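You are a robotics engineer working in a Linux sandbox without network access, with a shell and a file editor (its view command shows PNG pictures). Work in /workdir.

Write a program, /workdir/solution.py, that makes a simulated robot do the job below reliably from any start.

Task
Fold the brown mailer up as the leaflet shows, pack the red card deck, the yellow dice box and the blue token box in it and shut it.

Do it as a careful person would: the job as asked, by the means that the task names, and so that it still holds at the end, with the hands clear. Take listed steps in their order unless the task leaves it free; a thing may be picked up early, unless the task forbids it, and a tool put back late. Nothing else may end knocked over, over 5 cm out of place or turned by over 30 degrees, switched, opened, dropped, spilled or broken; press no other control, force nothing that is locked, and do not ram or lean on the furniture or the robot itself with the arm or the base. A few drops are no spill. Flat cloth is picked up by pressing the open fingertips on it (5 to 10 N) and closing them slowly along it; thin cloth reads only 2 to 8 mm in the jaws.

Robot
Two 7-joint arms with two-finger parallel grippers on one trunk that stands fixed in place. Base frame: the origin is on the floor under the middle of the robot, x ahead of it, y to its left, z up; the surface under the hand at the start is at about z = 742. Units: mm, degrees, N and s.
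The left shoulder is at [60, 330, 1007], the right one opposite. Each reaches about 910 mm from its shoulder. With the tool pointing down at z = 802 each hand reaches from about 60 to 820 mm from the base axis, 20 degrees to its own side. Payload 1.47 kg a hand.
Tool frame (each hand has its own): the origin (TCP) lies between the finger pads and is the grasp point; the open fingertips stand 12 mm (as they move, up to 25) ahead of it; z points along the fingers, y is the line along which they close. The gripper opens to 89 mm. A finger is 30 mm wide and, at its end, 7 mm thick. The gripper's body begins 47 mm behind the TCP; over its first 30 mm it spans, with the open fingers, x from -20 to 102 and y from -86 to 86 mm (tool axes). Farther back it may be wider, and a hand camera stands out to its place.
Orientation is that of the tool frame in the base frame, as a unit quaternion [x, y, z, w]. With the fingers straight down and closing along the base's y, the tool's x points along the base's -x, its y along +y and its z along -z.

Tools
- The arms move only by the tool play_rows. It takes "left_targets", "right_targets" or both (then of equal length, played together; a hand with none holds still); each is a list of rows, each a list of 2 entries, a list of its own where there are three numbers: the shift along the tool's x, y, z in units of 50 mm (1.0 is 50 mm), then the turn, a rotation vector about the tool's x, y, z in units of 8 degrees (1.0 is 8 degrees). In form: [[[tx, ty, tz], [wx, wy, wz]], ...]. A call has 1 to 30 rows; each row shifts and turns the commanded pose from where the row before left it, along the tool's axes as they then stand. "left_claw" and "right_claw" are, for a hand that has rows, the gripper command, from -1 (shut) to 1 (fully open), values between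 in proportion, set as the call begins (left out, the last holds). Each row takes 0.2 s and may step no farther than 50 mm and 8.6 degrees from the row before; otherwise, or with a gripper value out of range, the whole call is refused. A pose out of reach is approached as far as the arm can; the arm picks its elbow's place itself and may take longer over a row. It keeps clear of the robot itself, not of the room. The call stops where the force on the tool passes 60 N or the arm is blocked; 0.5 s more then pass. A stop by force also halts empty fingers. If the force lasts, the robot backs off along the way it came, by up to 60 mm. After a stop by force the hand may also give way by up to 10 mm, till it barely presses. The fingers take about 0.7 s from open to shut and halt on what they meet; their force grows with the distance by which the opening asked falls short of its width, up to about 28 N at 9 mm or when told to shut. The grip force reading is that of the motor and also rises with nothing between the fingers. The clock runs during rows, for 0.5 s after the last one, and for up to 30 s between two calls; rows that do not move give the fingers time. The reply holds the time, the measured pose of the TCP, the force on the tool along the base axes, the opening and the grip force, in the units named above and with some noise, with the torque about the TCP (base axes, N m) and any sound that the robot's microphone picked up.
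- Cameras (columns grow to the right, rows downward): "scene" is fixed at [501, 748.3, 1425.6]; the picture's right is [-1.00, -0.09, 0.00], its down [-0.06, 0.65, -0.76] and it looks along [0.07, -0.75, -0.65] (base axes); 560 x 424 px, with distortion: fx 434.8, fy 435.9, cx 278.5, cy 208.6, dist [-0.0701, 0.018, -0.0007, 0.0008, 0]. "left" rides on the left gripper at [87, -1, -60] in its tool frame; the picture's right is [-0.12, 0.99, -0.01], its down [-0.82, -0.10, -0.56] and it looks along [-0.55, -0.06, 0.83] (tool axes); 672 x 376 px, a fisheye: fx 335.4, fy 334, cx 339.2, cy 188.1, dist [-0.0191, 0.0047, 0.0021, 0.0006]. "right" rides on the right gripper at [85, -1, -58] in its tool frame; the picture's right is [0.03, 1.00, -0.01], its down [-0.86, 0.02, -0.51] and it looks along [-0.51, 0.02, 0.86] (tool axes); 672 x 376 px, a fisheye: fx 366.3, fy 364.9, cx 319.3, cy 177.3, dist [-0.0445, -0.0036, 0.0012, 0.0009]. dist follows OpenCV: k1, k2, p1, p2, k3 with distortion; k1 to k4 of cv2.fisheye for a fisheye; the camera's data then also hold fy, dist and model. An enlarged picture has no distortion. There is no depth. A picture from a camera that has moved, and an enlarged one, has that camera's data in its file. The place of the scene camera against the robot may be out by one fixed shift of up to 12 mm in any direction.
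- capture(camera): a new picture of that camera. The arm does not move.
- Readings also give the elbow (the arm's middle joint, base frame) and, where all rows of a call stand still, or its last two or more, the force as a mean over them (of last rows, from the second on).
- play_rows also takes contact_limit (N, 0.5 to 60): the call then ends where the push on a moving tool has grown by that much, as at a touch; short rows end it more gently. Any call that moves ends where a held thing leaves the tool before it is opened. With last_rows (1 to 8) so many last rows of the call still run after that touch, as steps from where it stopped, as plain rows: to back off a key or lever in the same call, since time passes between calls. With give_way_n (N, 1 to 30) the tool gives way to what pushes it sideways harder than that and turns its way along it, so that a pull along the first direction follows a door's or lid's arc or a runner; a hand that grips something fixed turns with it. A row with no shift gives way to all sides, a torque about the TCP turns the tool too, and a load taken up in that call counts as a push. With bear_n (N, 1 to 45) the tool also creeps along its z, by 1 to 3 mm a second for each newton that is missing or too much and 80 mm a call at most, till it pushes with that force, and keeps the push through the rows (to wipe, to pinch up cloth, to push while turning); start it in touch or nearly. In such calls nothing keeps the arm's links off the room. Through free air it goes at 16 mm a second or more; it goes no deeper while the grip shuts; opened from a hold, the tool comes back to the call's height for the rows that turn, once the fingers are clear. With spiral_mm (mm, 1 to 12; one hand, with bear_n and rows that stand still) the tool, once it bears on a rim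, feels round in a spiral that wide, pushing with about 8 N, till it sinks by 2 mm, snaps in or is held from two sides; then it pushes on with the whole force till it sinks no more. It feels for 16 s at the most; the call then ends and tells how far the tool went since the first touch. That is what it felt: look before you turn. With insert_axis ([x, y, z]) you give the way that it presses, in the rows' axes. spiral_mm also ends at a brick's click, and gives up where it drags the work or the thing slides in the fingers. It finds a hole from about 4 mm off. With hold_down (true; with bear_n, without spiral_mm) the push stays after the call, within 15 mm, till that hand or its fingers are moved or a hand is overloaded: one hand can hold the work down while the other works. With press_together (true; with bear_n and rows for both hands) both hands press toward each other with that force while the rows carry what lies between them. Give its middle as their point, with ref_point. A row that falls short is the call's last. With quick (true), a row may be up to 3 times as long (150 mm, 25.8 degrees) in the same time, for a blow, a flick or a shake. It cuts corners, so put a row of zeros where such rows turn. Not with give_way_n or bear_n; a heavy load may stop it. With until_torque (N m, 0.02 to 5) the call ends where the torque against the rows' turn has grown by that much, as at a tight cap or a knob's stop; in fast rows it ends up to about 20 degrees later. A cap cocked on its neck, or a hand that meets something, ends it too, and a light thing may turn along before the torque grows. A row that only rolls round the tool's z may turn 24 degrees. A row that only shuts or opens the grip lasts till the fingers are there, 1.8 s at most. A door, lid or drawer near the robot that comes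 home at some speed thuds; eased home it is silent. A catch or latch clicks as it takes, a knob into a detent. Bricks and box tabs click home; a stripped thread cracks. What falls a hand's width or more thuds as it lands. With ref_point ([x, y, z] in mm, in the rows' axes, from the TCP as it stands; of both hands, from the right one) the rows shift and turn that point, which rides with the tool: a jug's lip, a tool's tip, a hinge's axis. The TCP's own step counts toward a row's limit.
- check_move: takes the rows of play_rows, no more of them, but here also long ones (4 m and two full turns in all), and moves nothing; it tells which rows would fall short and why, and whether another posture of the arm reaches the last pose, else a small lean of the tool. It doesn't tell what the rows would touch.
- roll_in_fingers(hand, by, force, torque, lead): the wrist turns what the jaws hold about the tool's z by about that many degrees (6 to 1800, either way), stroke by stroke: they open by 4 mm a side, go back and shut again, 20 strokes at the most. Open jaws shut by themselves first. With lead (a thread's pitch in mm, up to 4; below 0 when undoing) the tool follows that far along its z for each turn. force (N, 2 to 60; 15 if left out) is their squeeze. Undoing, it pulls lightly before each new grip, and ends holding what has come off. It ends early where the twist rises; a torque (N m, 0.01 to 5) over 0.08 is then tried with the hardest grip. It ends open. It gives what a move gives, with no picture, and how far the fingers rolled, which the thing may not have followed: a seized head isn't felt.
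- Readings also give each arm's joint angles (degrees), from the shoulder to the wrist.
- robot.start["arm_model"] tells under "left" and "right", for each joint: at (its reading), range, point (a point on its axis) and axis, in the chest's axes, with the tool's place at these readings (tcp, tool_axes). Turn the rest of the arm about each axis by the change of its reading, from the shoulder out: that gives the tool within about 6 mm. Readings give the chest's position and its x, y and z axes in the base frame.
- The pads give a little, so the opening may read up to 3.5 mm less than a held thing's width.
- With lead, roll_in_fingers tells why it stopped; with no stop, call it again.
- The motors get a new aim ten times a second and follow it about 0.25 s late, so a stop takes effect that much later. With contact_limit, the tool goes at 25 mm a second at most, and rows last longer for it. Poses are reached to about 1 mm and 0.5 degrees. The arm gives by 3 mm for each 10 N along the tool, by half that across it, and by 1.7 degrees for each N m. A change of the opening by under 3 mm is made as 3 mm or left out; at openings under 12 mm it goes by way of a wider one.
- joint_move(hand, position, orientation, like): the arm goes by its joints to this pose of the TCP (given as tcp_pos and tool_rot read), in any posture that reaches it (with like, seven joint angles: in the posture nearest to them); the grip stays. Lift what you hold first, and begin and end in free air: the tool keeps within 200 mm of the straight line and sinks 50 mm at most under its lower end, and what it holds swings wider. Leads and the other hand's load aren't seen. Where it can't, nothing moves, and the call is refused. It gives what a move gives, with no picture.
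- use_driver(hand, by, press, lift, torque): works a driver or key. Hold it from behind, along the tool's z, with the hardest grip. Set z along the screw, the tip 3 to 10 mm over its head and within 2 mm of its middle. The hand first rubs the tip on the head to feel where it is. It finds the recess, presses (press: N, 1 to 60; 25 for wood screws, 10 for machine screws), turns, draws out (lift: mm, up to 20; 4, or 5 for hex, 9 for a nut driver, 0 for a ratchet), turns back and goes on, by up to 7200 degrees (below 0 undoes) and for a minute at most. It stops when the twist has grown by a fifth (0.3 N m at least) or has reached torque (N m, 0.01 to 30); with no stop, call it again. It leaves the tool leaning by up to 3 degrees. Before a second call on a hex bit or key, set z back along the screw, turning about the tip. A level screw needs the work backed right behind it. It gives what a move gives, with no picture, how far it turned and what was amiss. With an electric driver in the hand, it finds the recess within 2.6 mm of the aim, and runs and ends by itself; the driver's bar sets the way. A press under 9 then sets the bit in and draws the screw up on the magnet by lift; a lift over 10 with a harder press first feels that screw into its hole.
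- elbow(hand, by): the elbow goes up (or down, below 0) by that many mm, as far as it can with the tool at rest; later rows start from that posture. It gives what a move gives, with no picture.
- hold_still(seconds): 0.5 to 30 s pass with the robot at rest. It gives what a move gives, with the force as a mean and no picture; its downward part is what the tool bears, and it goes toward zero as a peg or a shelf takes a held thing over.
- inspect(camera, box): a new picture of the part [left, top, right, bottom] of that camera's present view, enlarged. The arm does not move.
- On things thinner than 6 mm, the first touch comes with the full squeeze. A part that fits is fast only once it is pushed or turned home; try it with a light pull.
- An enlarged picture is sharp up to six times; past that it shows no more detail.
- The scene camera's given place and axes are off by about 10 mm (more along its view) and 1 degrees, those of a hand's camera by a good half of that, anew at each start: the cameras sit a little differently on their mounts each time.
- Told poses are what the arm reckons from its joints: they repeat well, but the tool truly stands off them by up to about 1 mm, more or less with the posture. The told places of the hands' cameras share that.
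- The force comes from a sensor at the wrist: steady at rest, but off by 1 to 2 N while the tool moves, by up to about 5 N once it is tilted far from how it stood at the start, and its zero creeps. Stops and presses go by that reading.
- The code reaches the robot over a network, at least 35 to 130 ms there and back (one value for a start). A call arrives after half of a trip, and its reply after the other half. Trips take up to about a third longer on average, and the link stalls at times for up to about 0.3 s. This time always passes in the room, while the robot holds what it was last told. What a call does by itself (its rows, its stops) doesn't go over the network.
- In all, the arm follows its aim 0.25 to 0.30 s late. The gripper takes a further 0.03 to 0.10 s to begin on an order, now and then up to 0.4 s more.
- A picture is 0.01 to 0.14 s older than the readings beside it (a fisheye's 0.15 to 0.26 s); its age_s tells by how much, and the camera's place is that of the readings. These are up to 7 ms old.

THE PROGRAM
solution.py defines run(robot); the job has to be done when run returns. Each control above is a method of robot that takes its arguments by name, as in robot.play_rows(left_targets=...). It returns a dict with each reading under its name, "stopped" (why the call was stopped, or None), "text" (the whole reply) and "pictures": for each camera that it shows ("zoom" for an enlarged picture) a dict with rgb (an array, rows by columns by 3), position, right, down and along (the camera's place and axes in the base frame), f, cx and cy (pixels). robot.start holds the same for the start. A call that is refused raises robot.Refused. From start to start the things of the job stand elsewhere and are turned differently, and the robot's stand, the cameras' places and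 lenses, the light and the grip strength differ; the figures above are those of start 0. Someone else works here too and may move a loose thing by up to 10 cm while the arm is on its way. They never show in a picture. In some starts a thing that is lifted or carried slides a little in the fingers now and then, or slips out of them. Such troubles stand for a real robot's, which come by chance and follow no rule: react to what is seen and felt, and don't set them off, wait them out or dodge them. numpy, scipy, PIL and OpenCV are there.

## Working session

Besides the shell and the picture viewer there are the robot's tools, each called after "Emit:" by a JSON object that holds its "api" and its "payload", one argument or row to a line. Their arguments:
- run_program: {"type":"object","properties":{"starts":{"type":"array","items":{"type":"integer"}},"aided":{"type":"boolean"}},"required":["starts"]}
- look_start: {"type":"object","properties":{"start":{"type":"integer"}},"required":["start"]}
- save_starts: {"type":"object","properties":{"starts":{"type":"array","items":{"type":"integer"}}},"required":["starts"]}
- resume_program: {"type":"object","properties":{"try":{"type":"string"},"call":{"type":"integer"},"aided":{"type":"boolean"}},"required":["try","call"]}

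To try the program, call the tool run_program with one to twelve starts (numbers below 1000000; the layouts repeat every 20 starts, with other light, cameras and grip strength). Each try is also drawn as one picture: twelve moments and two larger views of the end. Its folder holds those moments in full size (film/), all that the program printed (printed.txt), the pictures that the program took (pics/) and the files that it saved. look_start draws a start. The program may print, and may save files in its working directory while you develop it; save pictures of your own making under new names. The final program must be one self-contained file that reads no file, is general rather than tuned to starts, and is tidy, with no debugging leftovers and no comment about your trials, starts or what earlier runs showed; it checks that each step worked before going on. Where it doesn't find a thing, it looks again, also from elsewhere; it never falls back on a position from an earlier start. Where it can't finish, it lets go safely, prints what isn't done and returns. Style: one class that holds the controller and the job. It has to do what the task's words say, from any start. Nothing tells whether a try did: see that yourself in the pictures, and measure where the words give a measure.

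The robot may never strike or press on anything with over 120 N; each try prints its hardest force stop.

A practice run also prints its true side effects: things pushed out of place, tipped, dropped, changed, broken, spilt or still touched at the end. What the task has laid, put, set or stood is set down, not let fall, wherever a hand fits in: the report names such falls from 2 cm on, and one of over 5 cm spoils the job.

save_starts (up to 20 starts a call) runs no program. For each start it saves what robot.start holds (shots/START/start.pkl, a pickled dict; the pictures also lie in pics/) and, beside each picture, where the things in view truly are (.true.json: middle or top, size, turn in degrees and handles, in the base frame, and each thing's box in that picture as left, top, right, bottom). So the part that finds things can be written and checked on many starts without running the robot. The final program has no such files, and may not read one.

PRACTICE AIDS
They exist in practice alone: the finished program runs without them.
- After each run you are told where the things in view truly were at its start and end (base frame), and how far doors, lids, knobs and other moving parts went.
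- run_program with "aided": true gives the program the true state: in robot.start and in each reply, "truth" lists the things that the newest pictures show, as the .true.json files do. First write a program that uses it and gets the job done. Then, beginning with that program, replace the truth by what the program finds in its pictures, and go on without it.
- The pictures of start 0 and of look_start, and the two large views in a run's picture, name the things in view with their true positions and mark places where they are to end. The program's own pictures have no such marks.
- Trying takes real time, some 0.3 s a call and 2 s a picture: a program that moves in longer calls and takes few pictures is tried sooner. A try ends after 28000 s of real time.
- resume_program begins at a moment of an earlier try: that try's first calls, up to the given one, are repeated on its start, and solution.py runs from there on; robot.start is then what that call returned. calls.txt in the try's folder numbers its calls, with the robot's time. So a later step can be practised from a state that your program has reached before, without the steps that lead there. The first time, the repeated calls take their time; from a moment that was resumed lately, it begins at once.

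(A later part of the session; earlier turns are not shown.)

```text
truly, at the start (base frame, mm): brown mailer middle [495.0, 3.0, 743.0], turned -50.0 degrees; red card deck middle [476.0, 301.0, 750.0], turned -136.0 degrees; brown mailer inside top [498.0, 5.0, 745.0], turned -50.0 degrees; yellow dice box middle [572.0, -310.0, 750.0], turned -157.0 degrees; blue token box middle [754.0, -122.0, 749.0], turned -141.0 degrees; brown mailer left outer wall middle [408.0, 108.0, 743.0], turned to -0.0 degrees (shut 90.0, open 0.0); brown mailer left back ear middle [490.0, 158.0, 743.0], turned to 0.0 degrees (shut 90.0, open 0.0); brown mailer left wall top middle [383.0, 138.0, 743.0], turned to 0.0 degrees (shut 90.0, open 0.0); brown mailer left inner wall middle [358.0, 168.0, 743.0], turned to 0.0 degrees (shut 90.0, open 0.0); brown mailer right front ear middle [499.0, -153.0, 743.0], turned to -0.0 degrees (shut 90.0, open 0.0); brown mailer left lid wing middle [569.0, 213.0, 743.0], turned to 0.0 degrees (shut 90.0, open 0.0); brown mailer left front ear middle [343.0, 37.0, 743.0], turned to -0.0 degrees (shut 90.0, open 0.0); brown mailer front wall middle [420.0, -59.0, 743.0], turned to 0.0 degrees (shut 90.0, open 0.0); brown mailer back wall middle [569.0, 64.0, 743.0], turned to -0.0 degrees (shut 90.0, open 0.0); brown mailer right outer wall middle [581.0, -102.0, 743.0], turned to -0.0 degrees (shut 90.0, open 0.0); brown mailer right wall top middle [606.0, -133.0, 743.0], turned to 0.0 degrees (shut 90.0, open 0.0)
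truly, at the end (base frame, mm): brown mailer right wall top middle [487.0, -101.0, 816.0], turned to 84.9 degrees (shut 90.0, open 0.0); brown mailer left wall top middle [481.0, 92.0, 816.0], turned to 84.6 degrees (shut 90.0, open 0.0); brown mailer right lid wing middle [487.0, -91.0, 788.0], turned to 94.1 degrees (shut 90.0, open 0.0); brown mailer left lid wing middle [482.0, 82.0, 788.0], turned to 94.3 degrees (shut 90.0, open 0.0); brown mailer right outer wall middle [487.0, -104.0, 780.0], turned to 89.6 degrees (shut 90.0, open 0.0); brown mailer left outer wall middle [481.0, 95.0, 780.0], turned to 89.6 degrees (shut 90.0, open 0.0); brown mailer right inner wall middle [486.0, -97.0, 780.0], turned to 94.5 degrees (shut 90.0, open 0.0); brown mailer left inner wall middle [481.0, 88.0, 780.0], turned to 94.8 degrees (shut 90.0, open 0.0); brown mailer lid middle [484.0, -5.0, 815.0], turned to 89.2 degrees (shut 90.0, open 0.0); brown mailer tuck flap middle [426.0, -6.0, 782.0], turned to 90.5 degrees (shut 90.0, open 0.0); brown mailer front wall middle [423.0, -6.0, 779.0], turned to 89.3 degrees (shut 90.0, open 0.0); brown mailer back wall middle [544.0, -3.0, 779.0], turned to 91.0 degrees (shut 90.0, open 0.0); energy drink can middle [524.0, -484.0, 803.0], turned 140.0 degrees
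truly, parts that move: brown mailer left outer wall turns from 90 (shut) to 0 (open) degrees: -0 at the start, -0 to 90.4 on the way, 89.6 at the end; brown mailer left back ear turns from 90 (shut) to 0 (open) degrees: 0 at the start, -47 to 146.9 on the way, 90 at the end; brown mailer left wall top turns from 90 (shut) to 0 (open) degrees: 0 at the start, 0 to 98.3 on the way, 84.6 at the end; brown mailer left inner wall turns from 90 (shut) to 0 (open) degrees: 0 at the start, 0 to 109.4 on the way, 94.8 at the end; brown mailer right front ear turns from 90 (shut) to 0 (open) degrees: -0 at the start, -78.9 to 157.6 on the way, 89.5 at the end; brown mailer left lid wing turns from 90 (shut) to 0 (open) degrees: 0 at the start, -5 to 161.4 on the way, 94.3 at the end; brown mailer left front ear turns from 90 (shut) to 0 (open) degrees: -0 at the start, -78.9 to 155.7 on the way, 89.5 at the end; brown mailer front wall turns from 90 (shut) to 0 (open) degrees: 0 at the start, 0 to 161.7 on the way, 89.3 at the end
Done: the mailer is folded, packed and shut.

start 121: the program ran to its end; ended at 749 s after 530 calls; force stops 0; side effects: none; picture: runs/093_start121/film.png
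truly, at the start (base frame, mm): brown mailer middle [529.0, -87.0, 732.0], turned -93.0 degrees; red card deck middle [639.0, 283.0, 739.0], turned 34.0 degrees; brown mailer inside top [533.0, -88.0, 733.0], turned -93.0 degrees; yellow dice box middle [715.0, -290.0, 738.0], turned -2.0 degrees; blue token box middle [616.0, -442.0, 738.0], turned -3.0 degrees; brown mailer left front ear middle [446.0, 36.0, 732.0], turned to -0.0 degrees (shut 90.0, open 0.0); brown mailer left outer wall middle [536.0, 46.0, 732.0], turned to -0.0 degrees (shut 90.0, open 0.0); brown mailer left wall top middle [539.0, 86.0, 732.0], turned to 0.0 degrees (shut 90.0, open 0.0); brown mailer right wall top middle [519.0, -261.0, 732.0], turned to 0.0 degrees (shut 90.0, open 0.0); brown mailer right inner wall middle [517.0, -300.0, 732.0], turned to 0.0 degrees (shut 90.0, open 0.0); brown mailer right outer wall middle [521.0, -221.0, 732.0], turned to -0.0 degrees (shut 90.0, open 0.0); brown mailer left inner wall middle [541.0, 125.0, 732.0], turned to 0.0 degrees (shut 90.0, open 0.0); brown mailer right front ear middle [433.0, -200.0, 732.0], turned to -0.0 degrees (shut 90.0, open 0.0); brown mailer front wall middle [439.0, -82.0, 732.0], turned to -0.0 degrees (shut 90.0, open 0.0); brown mailer right back ear middle [612.0, -210.0, 732.0], turned to 0.0 degrees (shut 90.0, open 0.0); brown mailer left back ear middle [625.0, 26.0, 732.0], turned to 0.0 degrees (shut 90.0, open 0.0)
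truly, at the end (base frame, mm): brown mailer right wall top middle [502.0, -169.0, 805.0], turned to 85.8 degrees (shut 90.0, open 0.0); brown mailer left wall top middle [499.0, 19.0, 805.0], turned to 88.5 degrees (shut 90.0, open 0.0); brown mailer right lid wing middle [503.0, -159.0, 777.0], turned to 94.8 degrees (shut 90.0, open 0.0); brown mailer right outer wall middle [503.0, -172.0, 769.0], turned to 89.6 degrees (shut 90.0, open 0.0); brown mailer right inner wall middle [502.0, -165.0, 769.0], turned to 93.6 degrees (shut 90.0, open 0.0); brown mailer left lid wing middle [500.0, 8.0, 778.0], turned to 95.4 degrees (shut 90.0, open 0.0); brown mailer left outer wall middle [499.0, 22.0, 769.0], turned to 89.6 degrees (shut 90.0, open 0.0); brown mailer left inner wall middle [499.0, 15.0, 769.0], turned to 90.9 degrees (shut 90.0, open 0.0); brown mailer lid middle [501.0, -75.0, 805.0], turned to 89.5 degrees (shut 90.0, open 0.0); brown mailer tuck flap middle [449.0, -76.0, 771.0], turned to 90.2 degrees (shut 90.0, open 0.0); brown mailer front wall middle [446.0, -76.0, 768.0], turned to 89.3 degrees (shut 90.0, open 0.0); brown mailer back wall middle [554.0, -74.0, 769.0], turned to 91.0 degrees (shut 90.0, open 0.0)
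truly, parts that move: brown mailer left front ear turns from 90 (shut) to 0 (open) degrees: -0 at the start, -78.9 to 154.8 on the way, 89.5 at the end; brown mailer left outer wall turns from 90 (shut) to 0 (open) degrees: -0 at the start, -0.2 to 90.3 on the way, 89.6 at the end; brown mailer left wall top turns from 90 (shut) to 0 (open) degrees: 0 at the start, 0 to 97.9 on the way, 88.5 at the end; brown mailer right wall top turns from 90 (shut) to 0 (open) degrees: 0 at the start, -0.1 to 98.5 on the way, 85.8 at the end; brown mailer right inner wall turns from 90 (shut) to 0 (open) degrees: 0 at the start, 0 to 109.9 on the way, 93.6 at the end; brown mailer right outer wall turns from 90 (shut) to 0 (open) degrees: -0 at the start, -0 to 90.3 on the way, 89.6 at the end; brown mailer left inner wall turns from 90 (shut) to 0 (open) degrees: 0 at the start, -0.1 to 109.2 on the way, 90.9 at the end; brown mailer right front ear turns from 90 (shut) to 0 (open) degrees: -0 at the start, -78.9 to 154.9 on the way, 89.5 at the end
Done: the mailer is folded, packed and shut.

start 123: the program ran to its end; ended at 872 s after 572 calls; force stops 0; side effects: none; picture: runs/093_start123/film.png
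truly, at the start (base frame, mm): brown mailer middle [553.0, -158.0, 743.0], turned -100.0 degrees; red card deck middle [626.0, -414.0, 749.0], turned 124.0 degrees; brown mailer inside top [557.0, -159.0, 745.0], turned -100.0 degrees; yellow dice box middle [468.0, -482.0, 750.0], turned -12.0 degrees; blue token box middle [826.0, 52.0, 750.0], turned -38.0 degrees; energy drink can middle [411.0, -677.0, 803.0], turned 9.0 degrees; brown mailer right inner wall middle [516.0, -359.0, 743.0], turned to 0.0 degrees (shut 90.0, open 0.0); brown mailer right wall top middle [523.0, -322.0, 743.0], turned to 0.0 degrees (shut 90.0, open 0.0); brown mailer left front ear middle [485.0, -29.0, 743.0], turned to -0.0 degrees (shut 90.0, open 0.0); paperback middle [564.0, -708.0, 831.0], turned -108.0 degrees; brown mailer right outer wall middle [530.0, -284.0, 743.0], turned to -0.0 degrees (shut 90.0, open 0.0); brown mailer right front ear middle [444.0, -256.0, 743.0], turned to -0.0 degrees (shut 90.0, open 0.0); brown mailer front wall middle [464.0, -142.0, 743.0], turned to 0.0 degrees (shut 90.0, open 0.0); brown mailer left wall top middle [582.0, 6.0, 743.0], turned to 0.0 degrees (shut 90.0, open 0.0); brown mailer left outer wall middle [576.0, -32.0, 743.0], turned to -0.0 degrees (shut 90.0, open 0.0); brown mailer left inner wall middle [589.0, 43.0, 743.0], turned to 0.0 degrees (shut 90.0, open 0.0)
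truly, at the end (base frame, mm): brown mailer right wall top middle [544.0, -163.0, 813.0], turned to 86.0 degrees (shut 90.0, open 0.0); brown mailer left wall top middle [540.0, 19.0, 813.0], turned to 86.5 degrees (shut 90.0, open 0.0); brown mailer left lid wing middle [541.0, 10.0, 788.0], turned to 90.6 degrees (shut 90.0, open 0.0); brown mailer right lid wing middle [544.0, -152.0, 788.0], turned to 94.8 degrees (shut 90.0, open 0.0); brown mailer right outer wall middle [544.0, -166.0, 778.0], turned to 89.6 degrees (shut 90.0, open 0.0); brown mailer left outer wall middle [540.0, 22.0, 778.0], turned to 89.6 degrees (shut 90.0, open 0.0); brown mailer right inner wall middle [544.0, -159.0, 779.0], turned to 93.4 degrees (shut 90.0, open 0.0); brown mailer left inner wall middle [540.0, 15.0, 779.0], turned to 92.9 degrees (shut 90.0, open 0.0); brown mailer lid middle [542.0, -72.0, 813.0], turned to 88.1 degrees (shut 90.0, open 0.0); brown mailer tuck flap middle [489.0, -73.0, 783.0], turned to 91.6 degrees (shut 90.0, open 0.0); brown mailer front wall middle [486.0, -73.0, 777.0], turned to 89.3 degrees (shut 90.0, open 0.0); brown mailer back wall middle [598.0, -71.0, 778.0], turned to 91.1 degrees (shut 90.0, open 0.0)
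truly, parts that move: brown mailer right inner wall turns from 90 (shut) to 0 (open) degrees: 0 at the start, 0 to 109 on the way, 93.4 at the end; brown mailer right wall top turns from 90 (shut) to 0 (open) degrees: 0 at the start, -0.2 to 98.2 on the way, 86 at the end; brown mailer left front ear turns from 90 (shut) to 0 (open) degrees: -0 at the start, -78.9 to 153 on the way, 89.5 at the end; brown mailer right outer wall turns from 90 (shut) to 0 (open) degrees: -0 at the start, -0 to 90.4 on the way, 89.6 at the end; brown mailer right front ear turns from 90 (shut) to 0 (open) degrees: -0 at the start, -78.9 to 154.6 on the way, 89.5 at the end; brown mailer front wall turns from 90 (shut) to 0 (open) degrees: 0 at the start, 0 to 161.7 on the way, 89.3 at the end; brown mailer left wall top turns from 90 (shut) to 0 (open) degrees: 0 at the start, 0 to 98.3 on the way, 86.5 at the end; brown mailer left outer wall turns from 90 (shut) to 0 (open) degrees: -0 at the start, -0.5 to 90.4 on the way, 89.6 at the end
Done: the mailer is folded, packed and shut.

start 126: the program ran to its end; ended at 860 s after 587 calls; force stops 0; side effects: none; picture: runs/093_start126/film.png
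truly, at the start (base frame, mm): brown mailer middle [466.0, -199.0, 747.0], turned -112.0 degrees; red card deck middle [525.0, -533.0, 753.0], turned -69.0 degrees; brown mailer inside top [470.0, -201.0, 748.0], turned -112.0 degrees; yellow dice box middle [788.0, 15.0, 753.0], turned 160.0 degrees; blue token box middle [556.0, -422.0, 753.0], turned -21.0 degrees; brown mailer left front ear middle [423.0, -50.0, 747.0], turned to -0.0 degrees (shut 90.0, open 0.0); brown mailer left inner wall middle [543.0, -7.0, 747.0], turned to 0.0 degrees (shut 90.0, open 0.0); brown mailer left wall top middle [529.0, -41.0, 747.0], turned to 0.0 degrees (shut 90.0, open 0.0); brown mailer left outer wall middle [515.0, -76.0, 747.0], turned to 0.0 degrees (shut 90.0, open 0.0); brown mailer right inner wall middle [388.0, -391.0, 747.0], turned to 0.0 degrees (shut 90.0, open 0.0); brown mailer right wall top middle [402.0, -357.0, 747.0], turned to 0.0 degrees (shut 90.0, open 0.0); brown mailer right back ear middle [508.0, -348.0, 747.0], turned to 0.0 degrees (shut 90.0, open 0.0); brown mailer right outer wall middle [416.0, -322.0, 747.0], turned to 0.0 degrees (shut 90.0, open 0.0); brown mailer right lid wing middle [600.0, -374.0, 747.0], turned to 0.0 degrees (shut 90.0, open 0.0); brown mailer left back ear middle [599.0, -121.0, 747.0], turned to 0.0 degrees (shut 90.0, open 0.0); brown mailer front wall middle [377.0, -164.0, 747.0], turned to 0.0 degrees (shut 90.0, open 0.0)
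truly, at the end (base frame, mm): brown mailer right wall top middle [510.0, -172.0, 815.0], turned to 85.4 degrees (shut 90.0, open 0.0); brown mailer left wall top middle [498.0, 19.0, 815.0], turned to 85.5 degrees (shut 90.0, open 0.0); brown mailer right lid wing middle [510.0, -161.0, 789.0], turned to 95.3 degrees (shut 90.0, open 0.0); brown mailer left lid wing middle [499.0, 9.0, 789.0], turned to 93.7 degrees (shut 90.0, open 0.0); brown mailer right outer wall middle [510.0, -175.0, 781.0], turned to 89.6 degrees (shut 90.0, open 0.0); brown mailer right inner wall middle [510.0, -168.0, 782.0], turned to 94.0 degrees (shut 90.0, open 0.0); brown mailer left outer wall middle [498.0, 22.0, 781.0], turned to 89.6 degrees (shut 90.0, open 0.0); brown mailer left inner wall middle [498.0, 15.0, 782.0], turned to 93.8 degrees (shut 90.0, open 0.0); brown mailer lid middle [504.0, -76.0, 815.0], turned to 89.3 degrees (shut 90.0, open 0.0); brown mailer tuck flap middle [445.0, -80.0, 784.0], turned to 90.4 degrees (shut 90.0, open 0.0); brown mailer front wall middle [442.0, -80.0, 781.0], turned to 89.4 degrees (shut 90.0, open 0.0); brown mailer back wall middle [565.0, -73.0, 781.0], turned to 90.9 degrees (shut 90.0, open 0.0)
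truly, parts that move: brown mailer left front ear turns from 90 (shut) to 0 (open) degrees: -0 at the start, -78.9 to 154.6 on the way, 89.6 at the end; brown mailer left inner wall turns from 90 (shut) to 0 (open) degrees: 0 at the start, 0 to 109 on the way, 93.8 at the end; brown mailer left wall top turns from 90 (shut) to 0 (open) degrees: 0 at the start, 0 to 98.4 on the way, 85.5 at the end; brown mailer left outer wall turns from 90 (shut) to 0 (open) degrees: 0 at the start, -0.2 to 90.4 on the way, 89.6 at the end; brown mailer right inner wall turns from 90 (shut) to 0 (open) degrees: 0 at the start, 0 to 109.5 on the way, 94 at the end; brown mailer right wall top turns from 90 (shut) to 0 (open) degrees: 0 at the start, -0.1 to 98.5 on the way, 85.4 at the end; brown mailer right back ear turns from 90 (shut) to 0 (open) degrees: 0 at the start, -60.9 to 150.2 on the way, 89.6 at the end; brown mailer right outer wall turns from 90 (shut) to 0 (open) degrees: 0 at the start, 0 to 90.4 on the way, 89.6 at the end
Done: the mailer is folded, packed and shut.
```

```bash
cd /workdir && cp solution.py sol_093_final.py && ls -d runs/093* | wc -l && python3 inside.py 093
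```

```text
12
```

View /workdir/m.png

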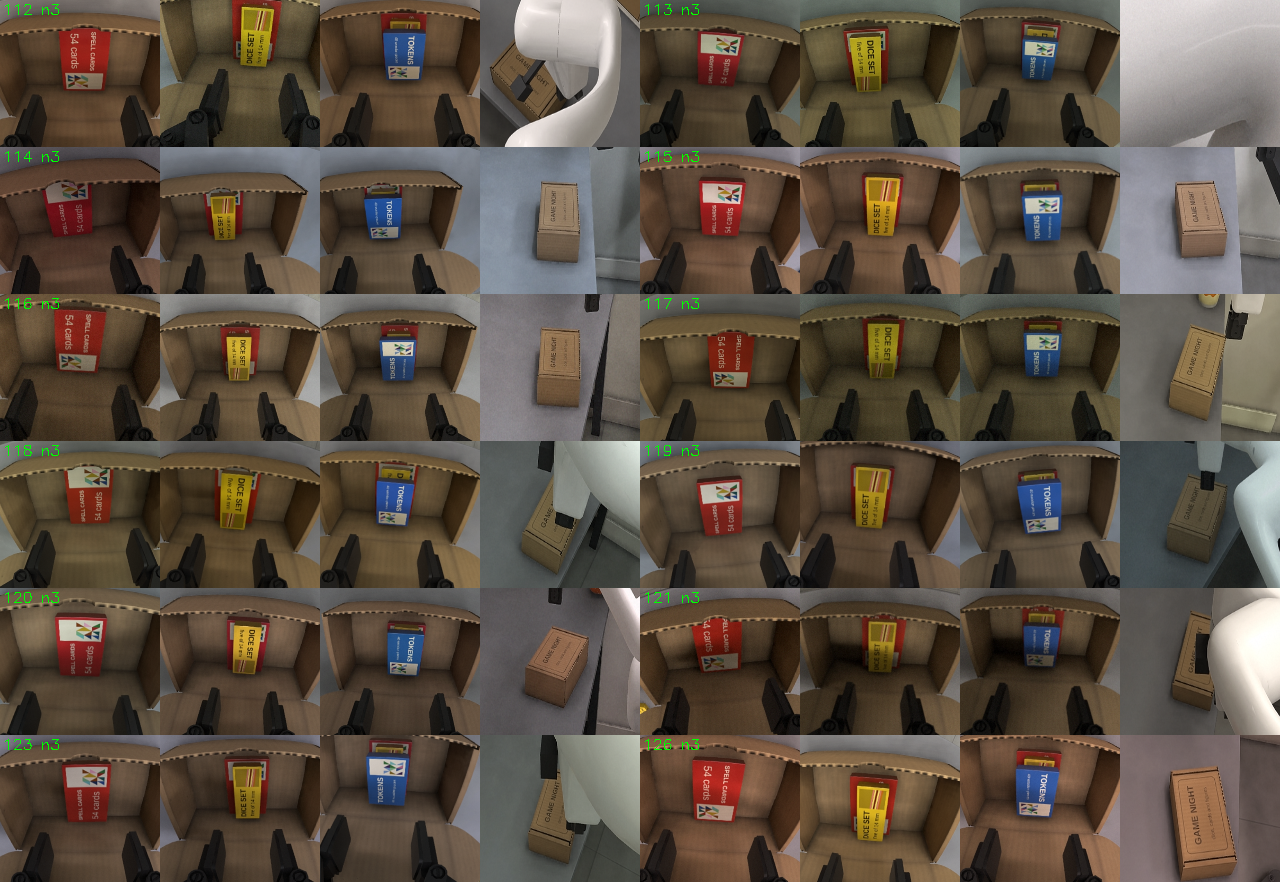

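```bash
cd /workdir && cmp solution.py runs/093_start113/solution.py && echo same; grep -c "self\.rep\|truth\|pickle\|open(" solution.py; grep -n "^import\|^from\|^class\|^def run" solution.py; python3 - <<'E'
import glob,cv2,numpy as np
ims=[]
for s in (112,113,121,123):
    im=cv2.imread(sorted(glob.glob(f'runs/093_start{s}/pics/*_right.png'))[-1]); cv2.putText(im,str(s),(4,24),0,0.8,(0,255,0),2); ims.append(im)
cv2.imwrite('m.png',np.vstack([np.hstack(ims[:2]),np.hstack(ims[2:])]))
E
```

```text
same
0
7:import re
9:import cv2
10:import numpy as np
11:from scipy.spatial.transform import Rotation as Rot
154:class Job:
1567:def run(robot):
```

View /workdir/m.png

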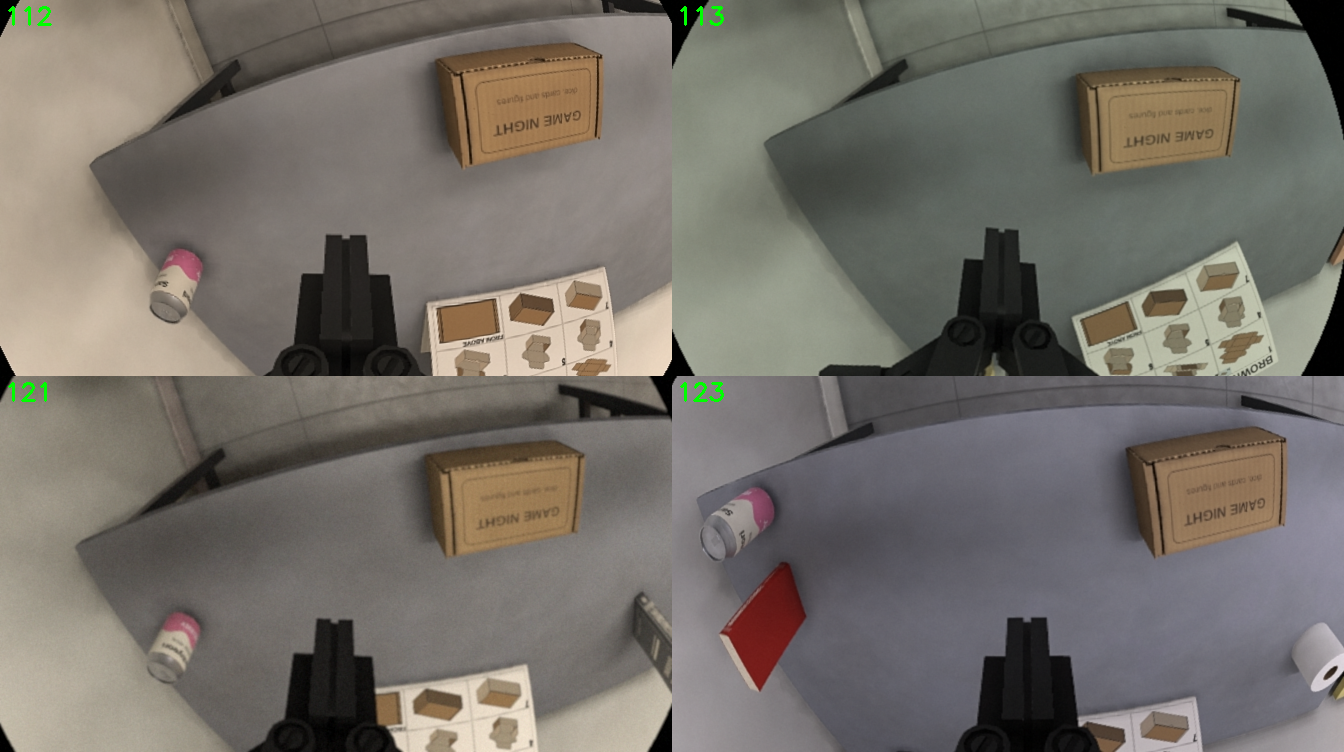

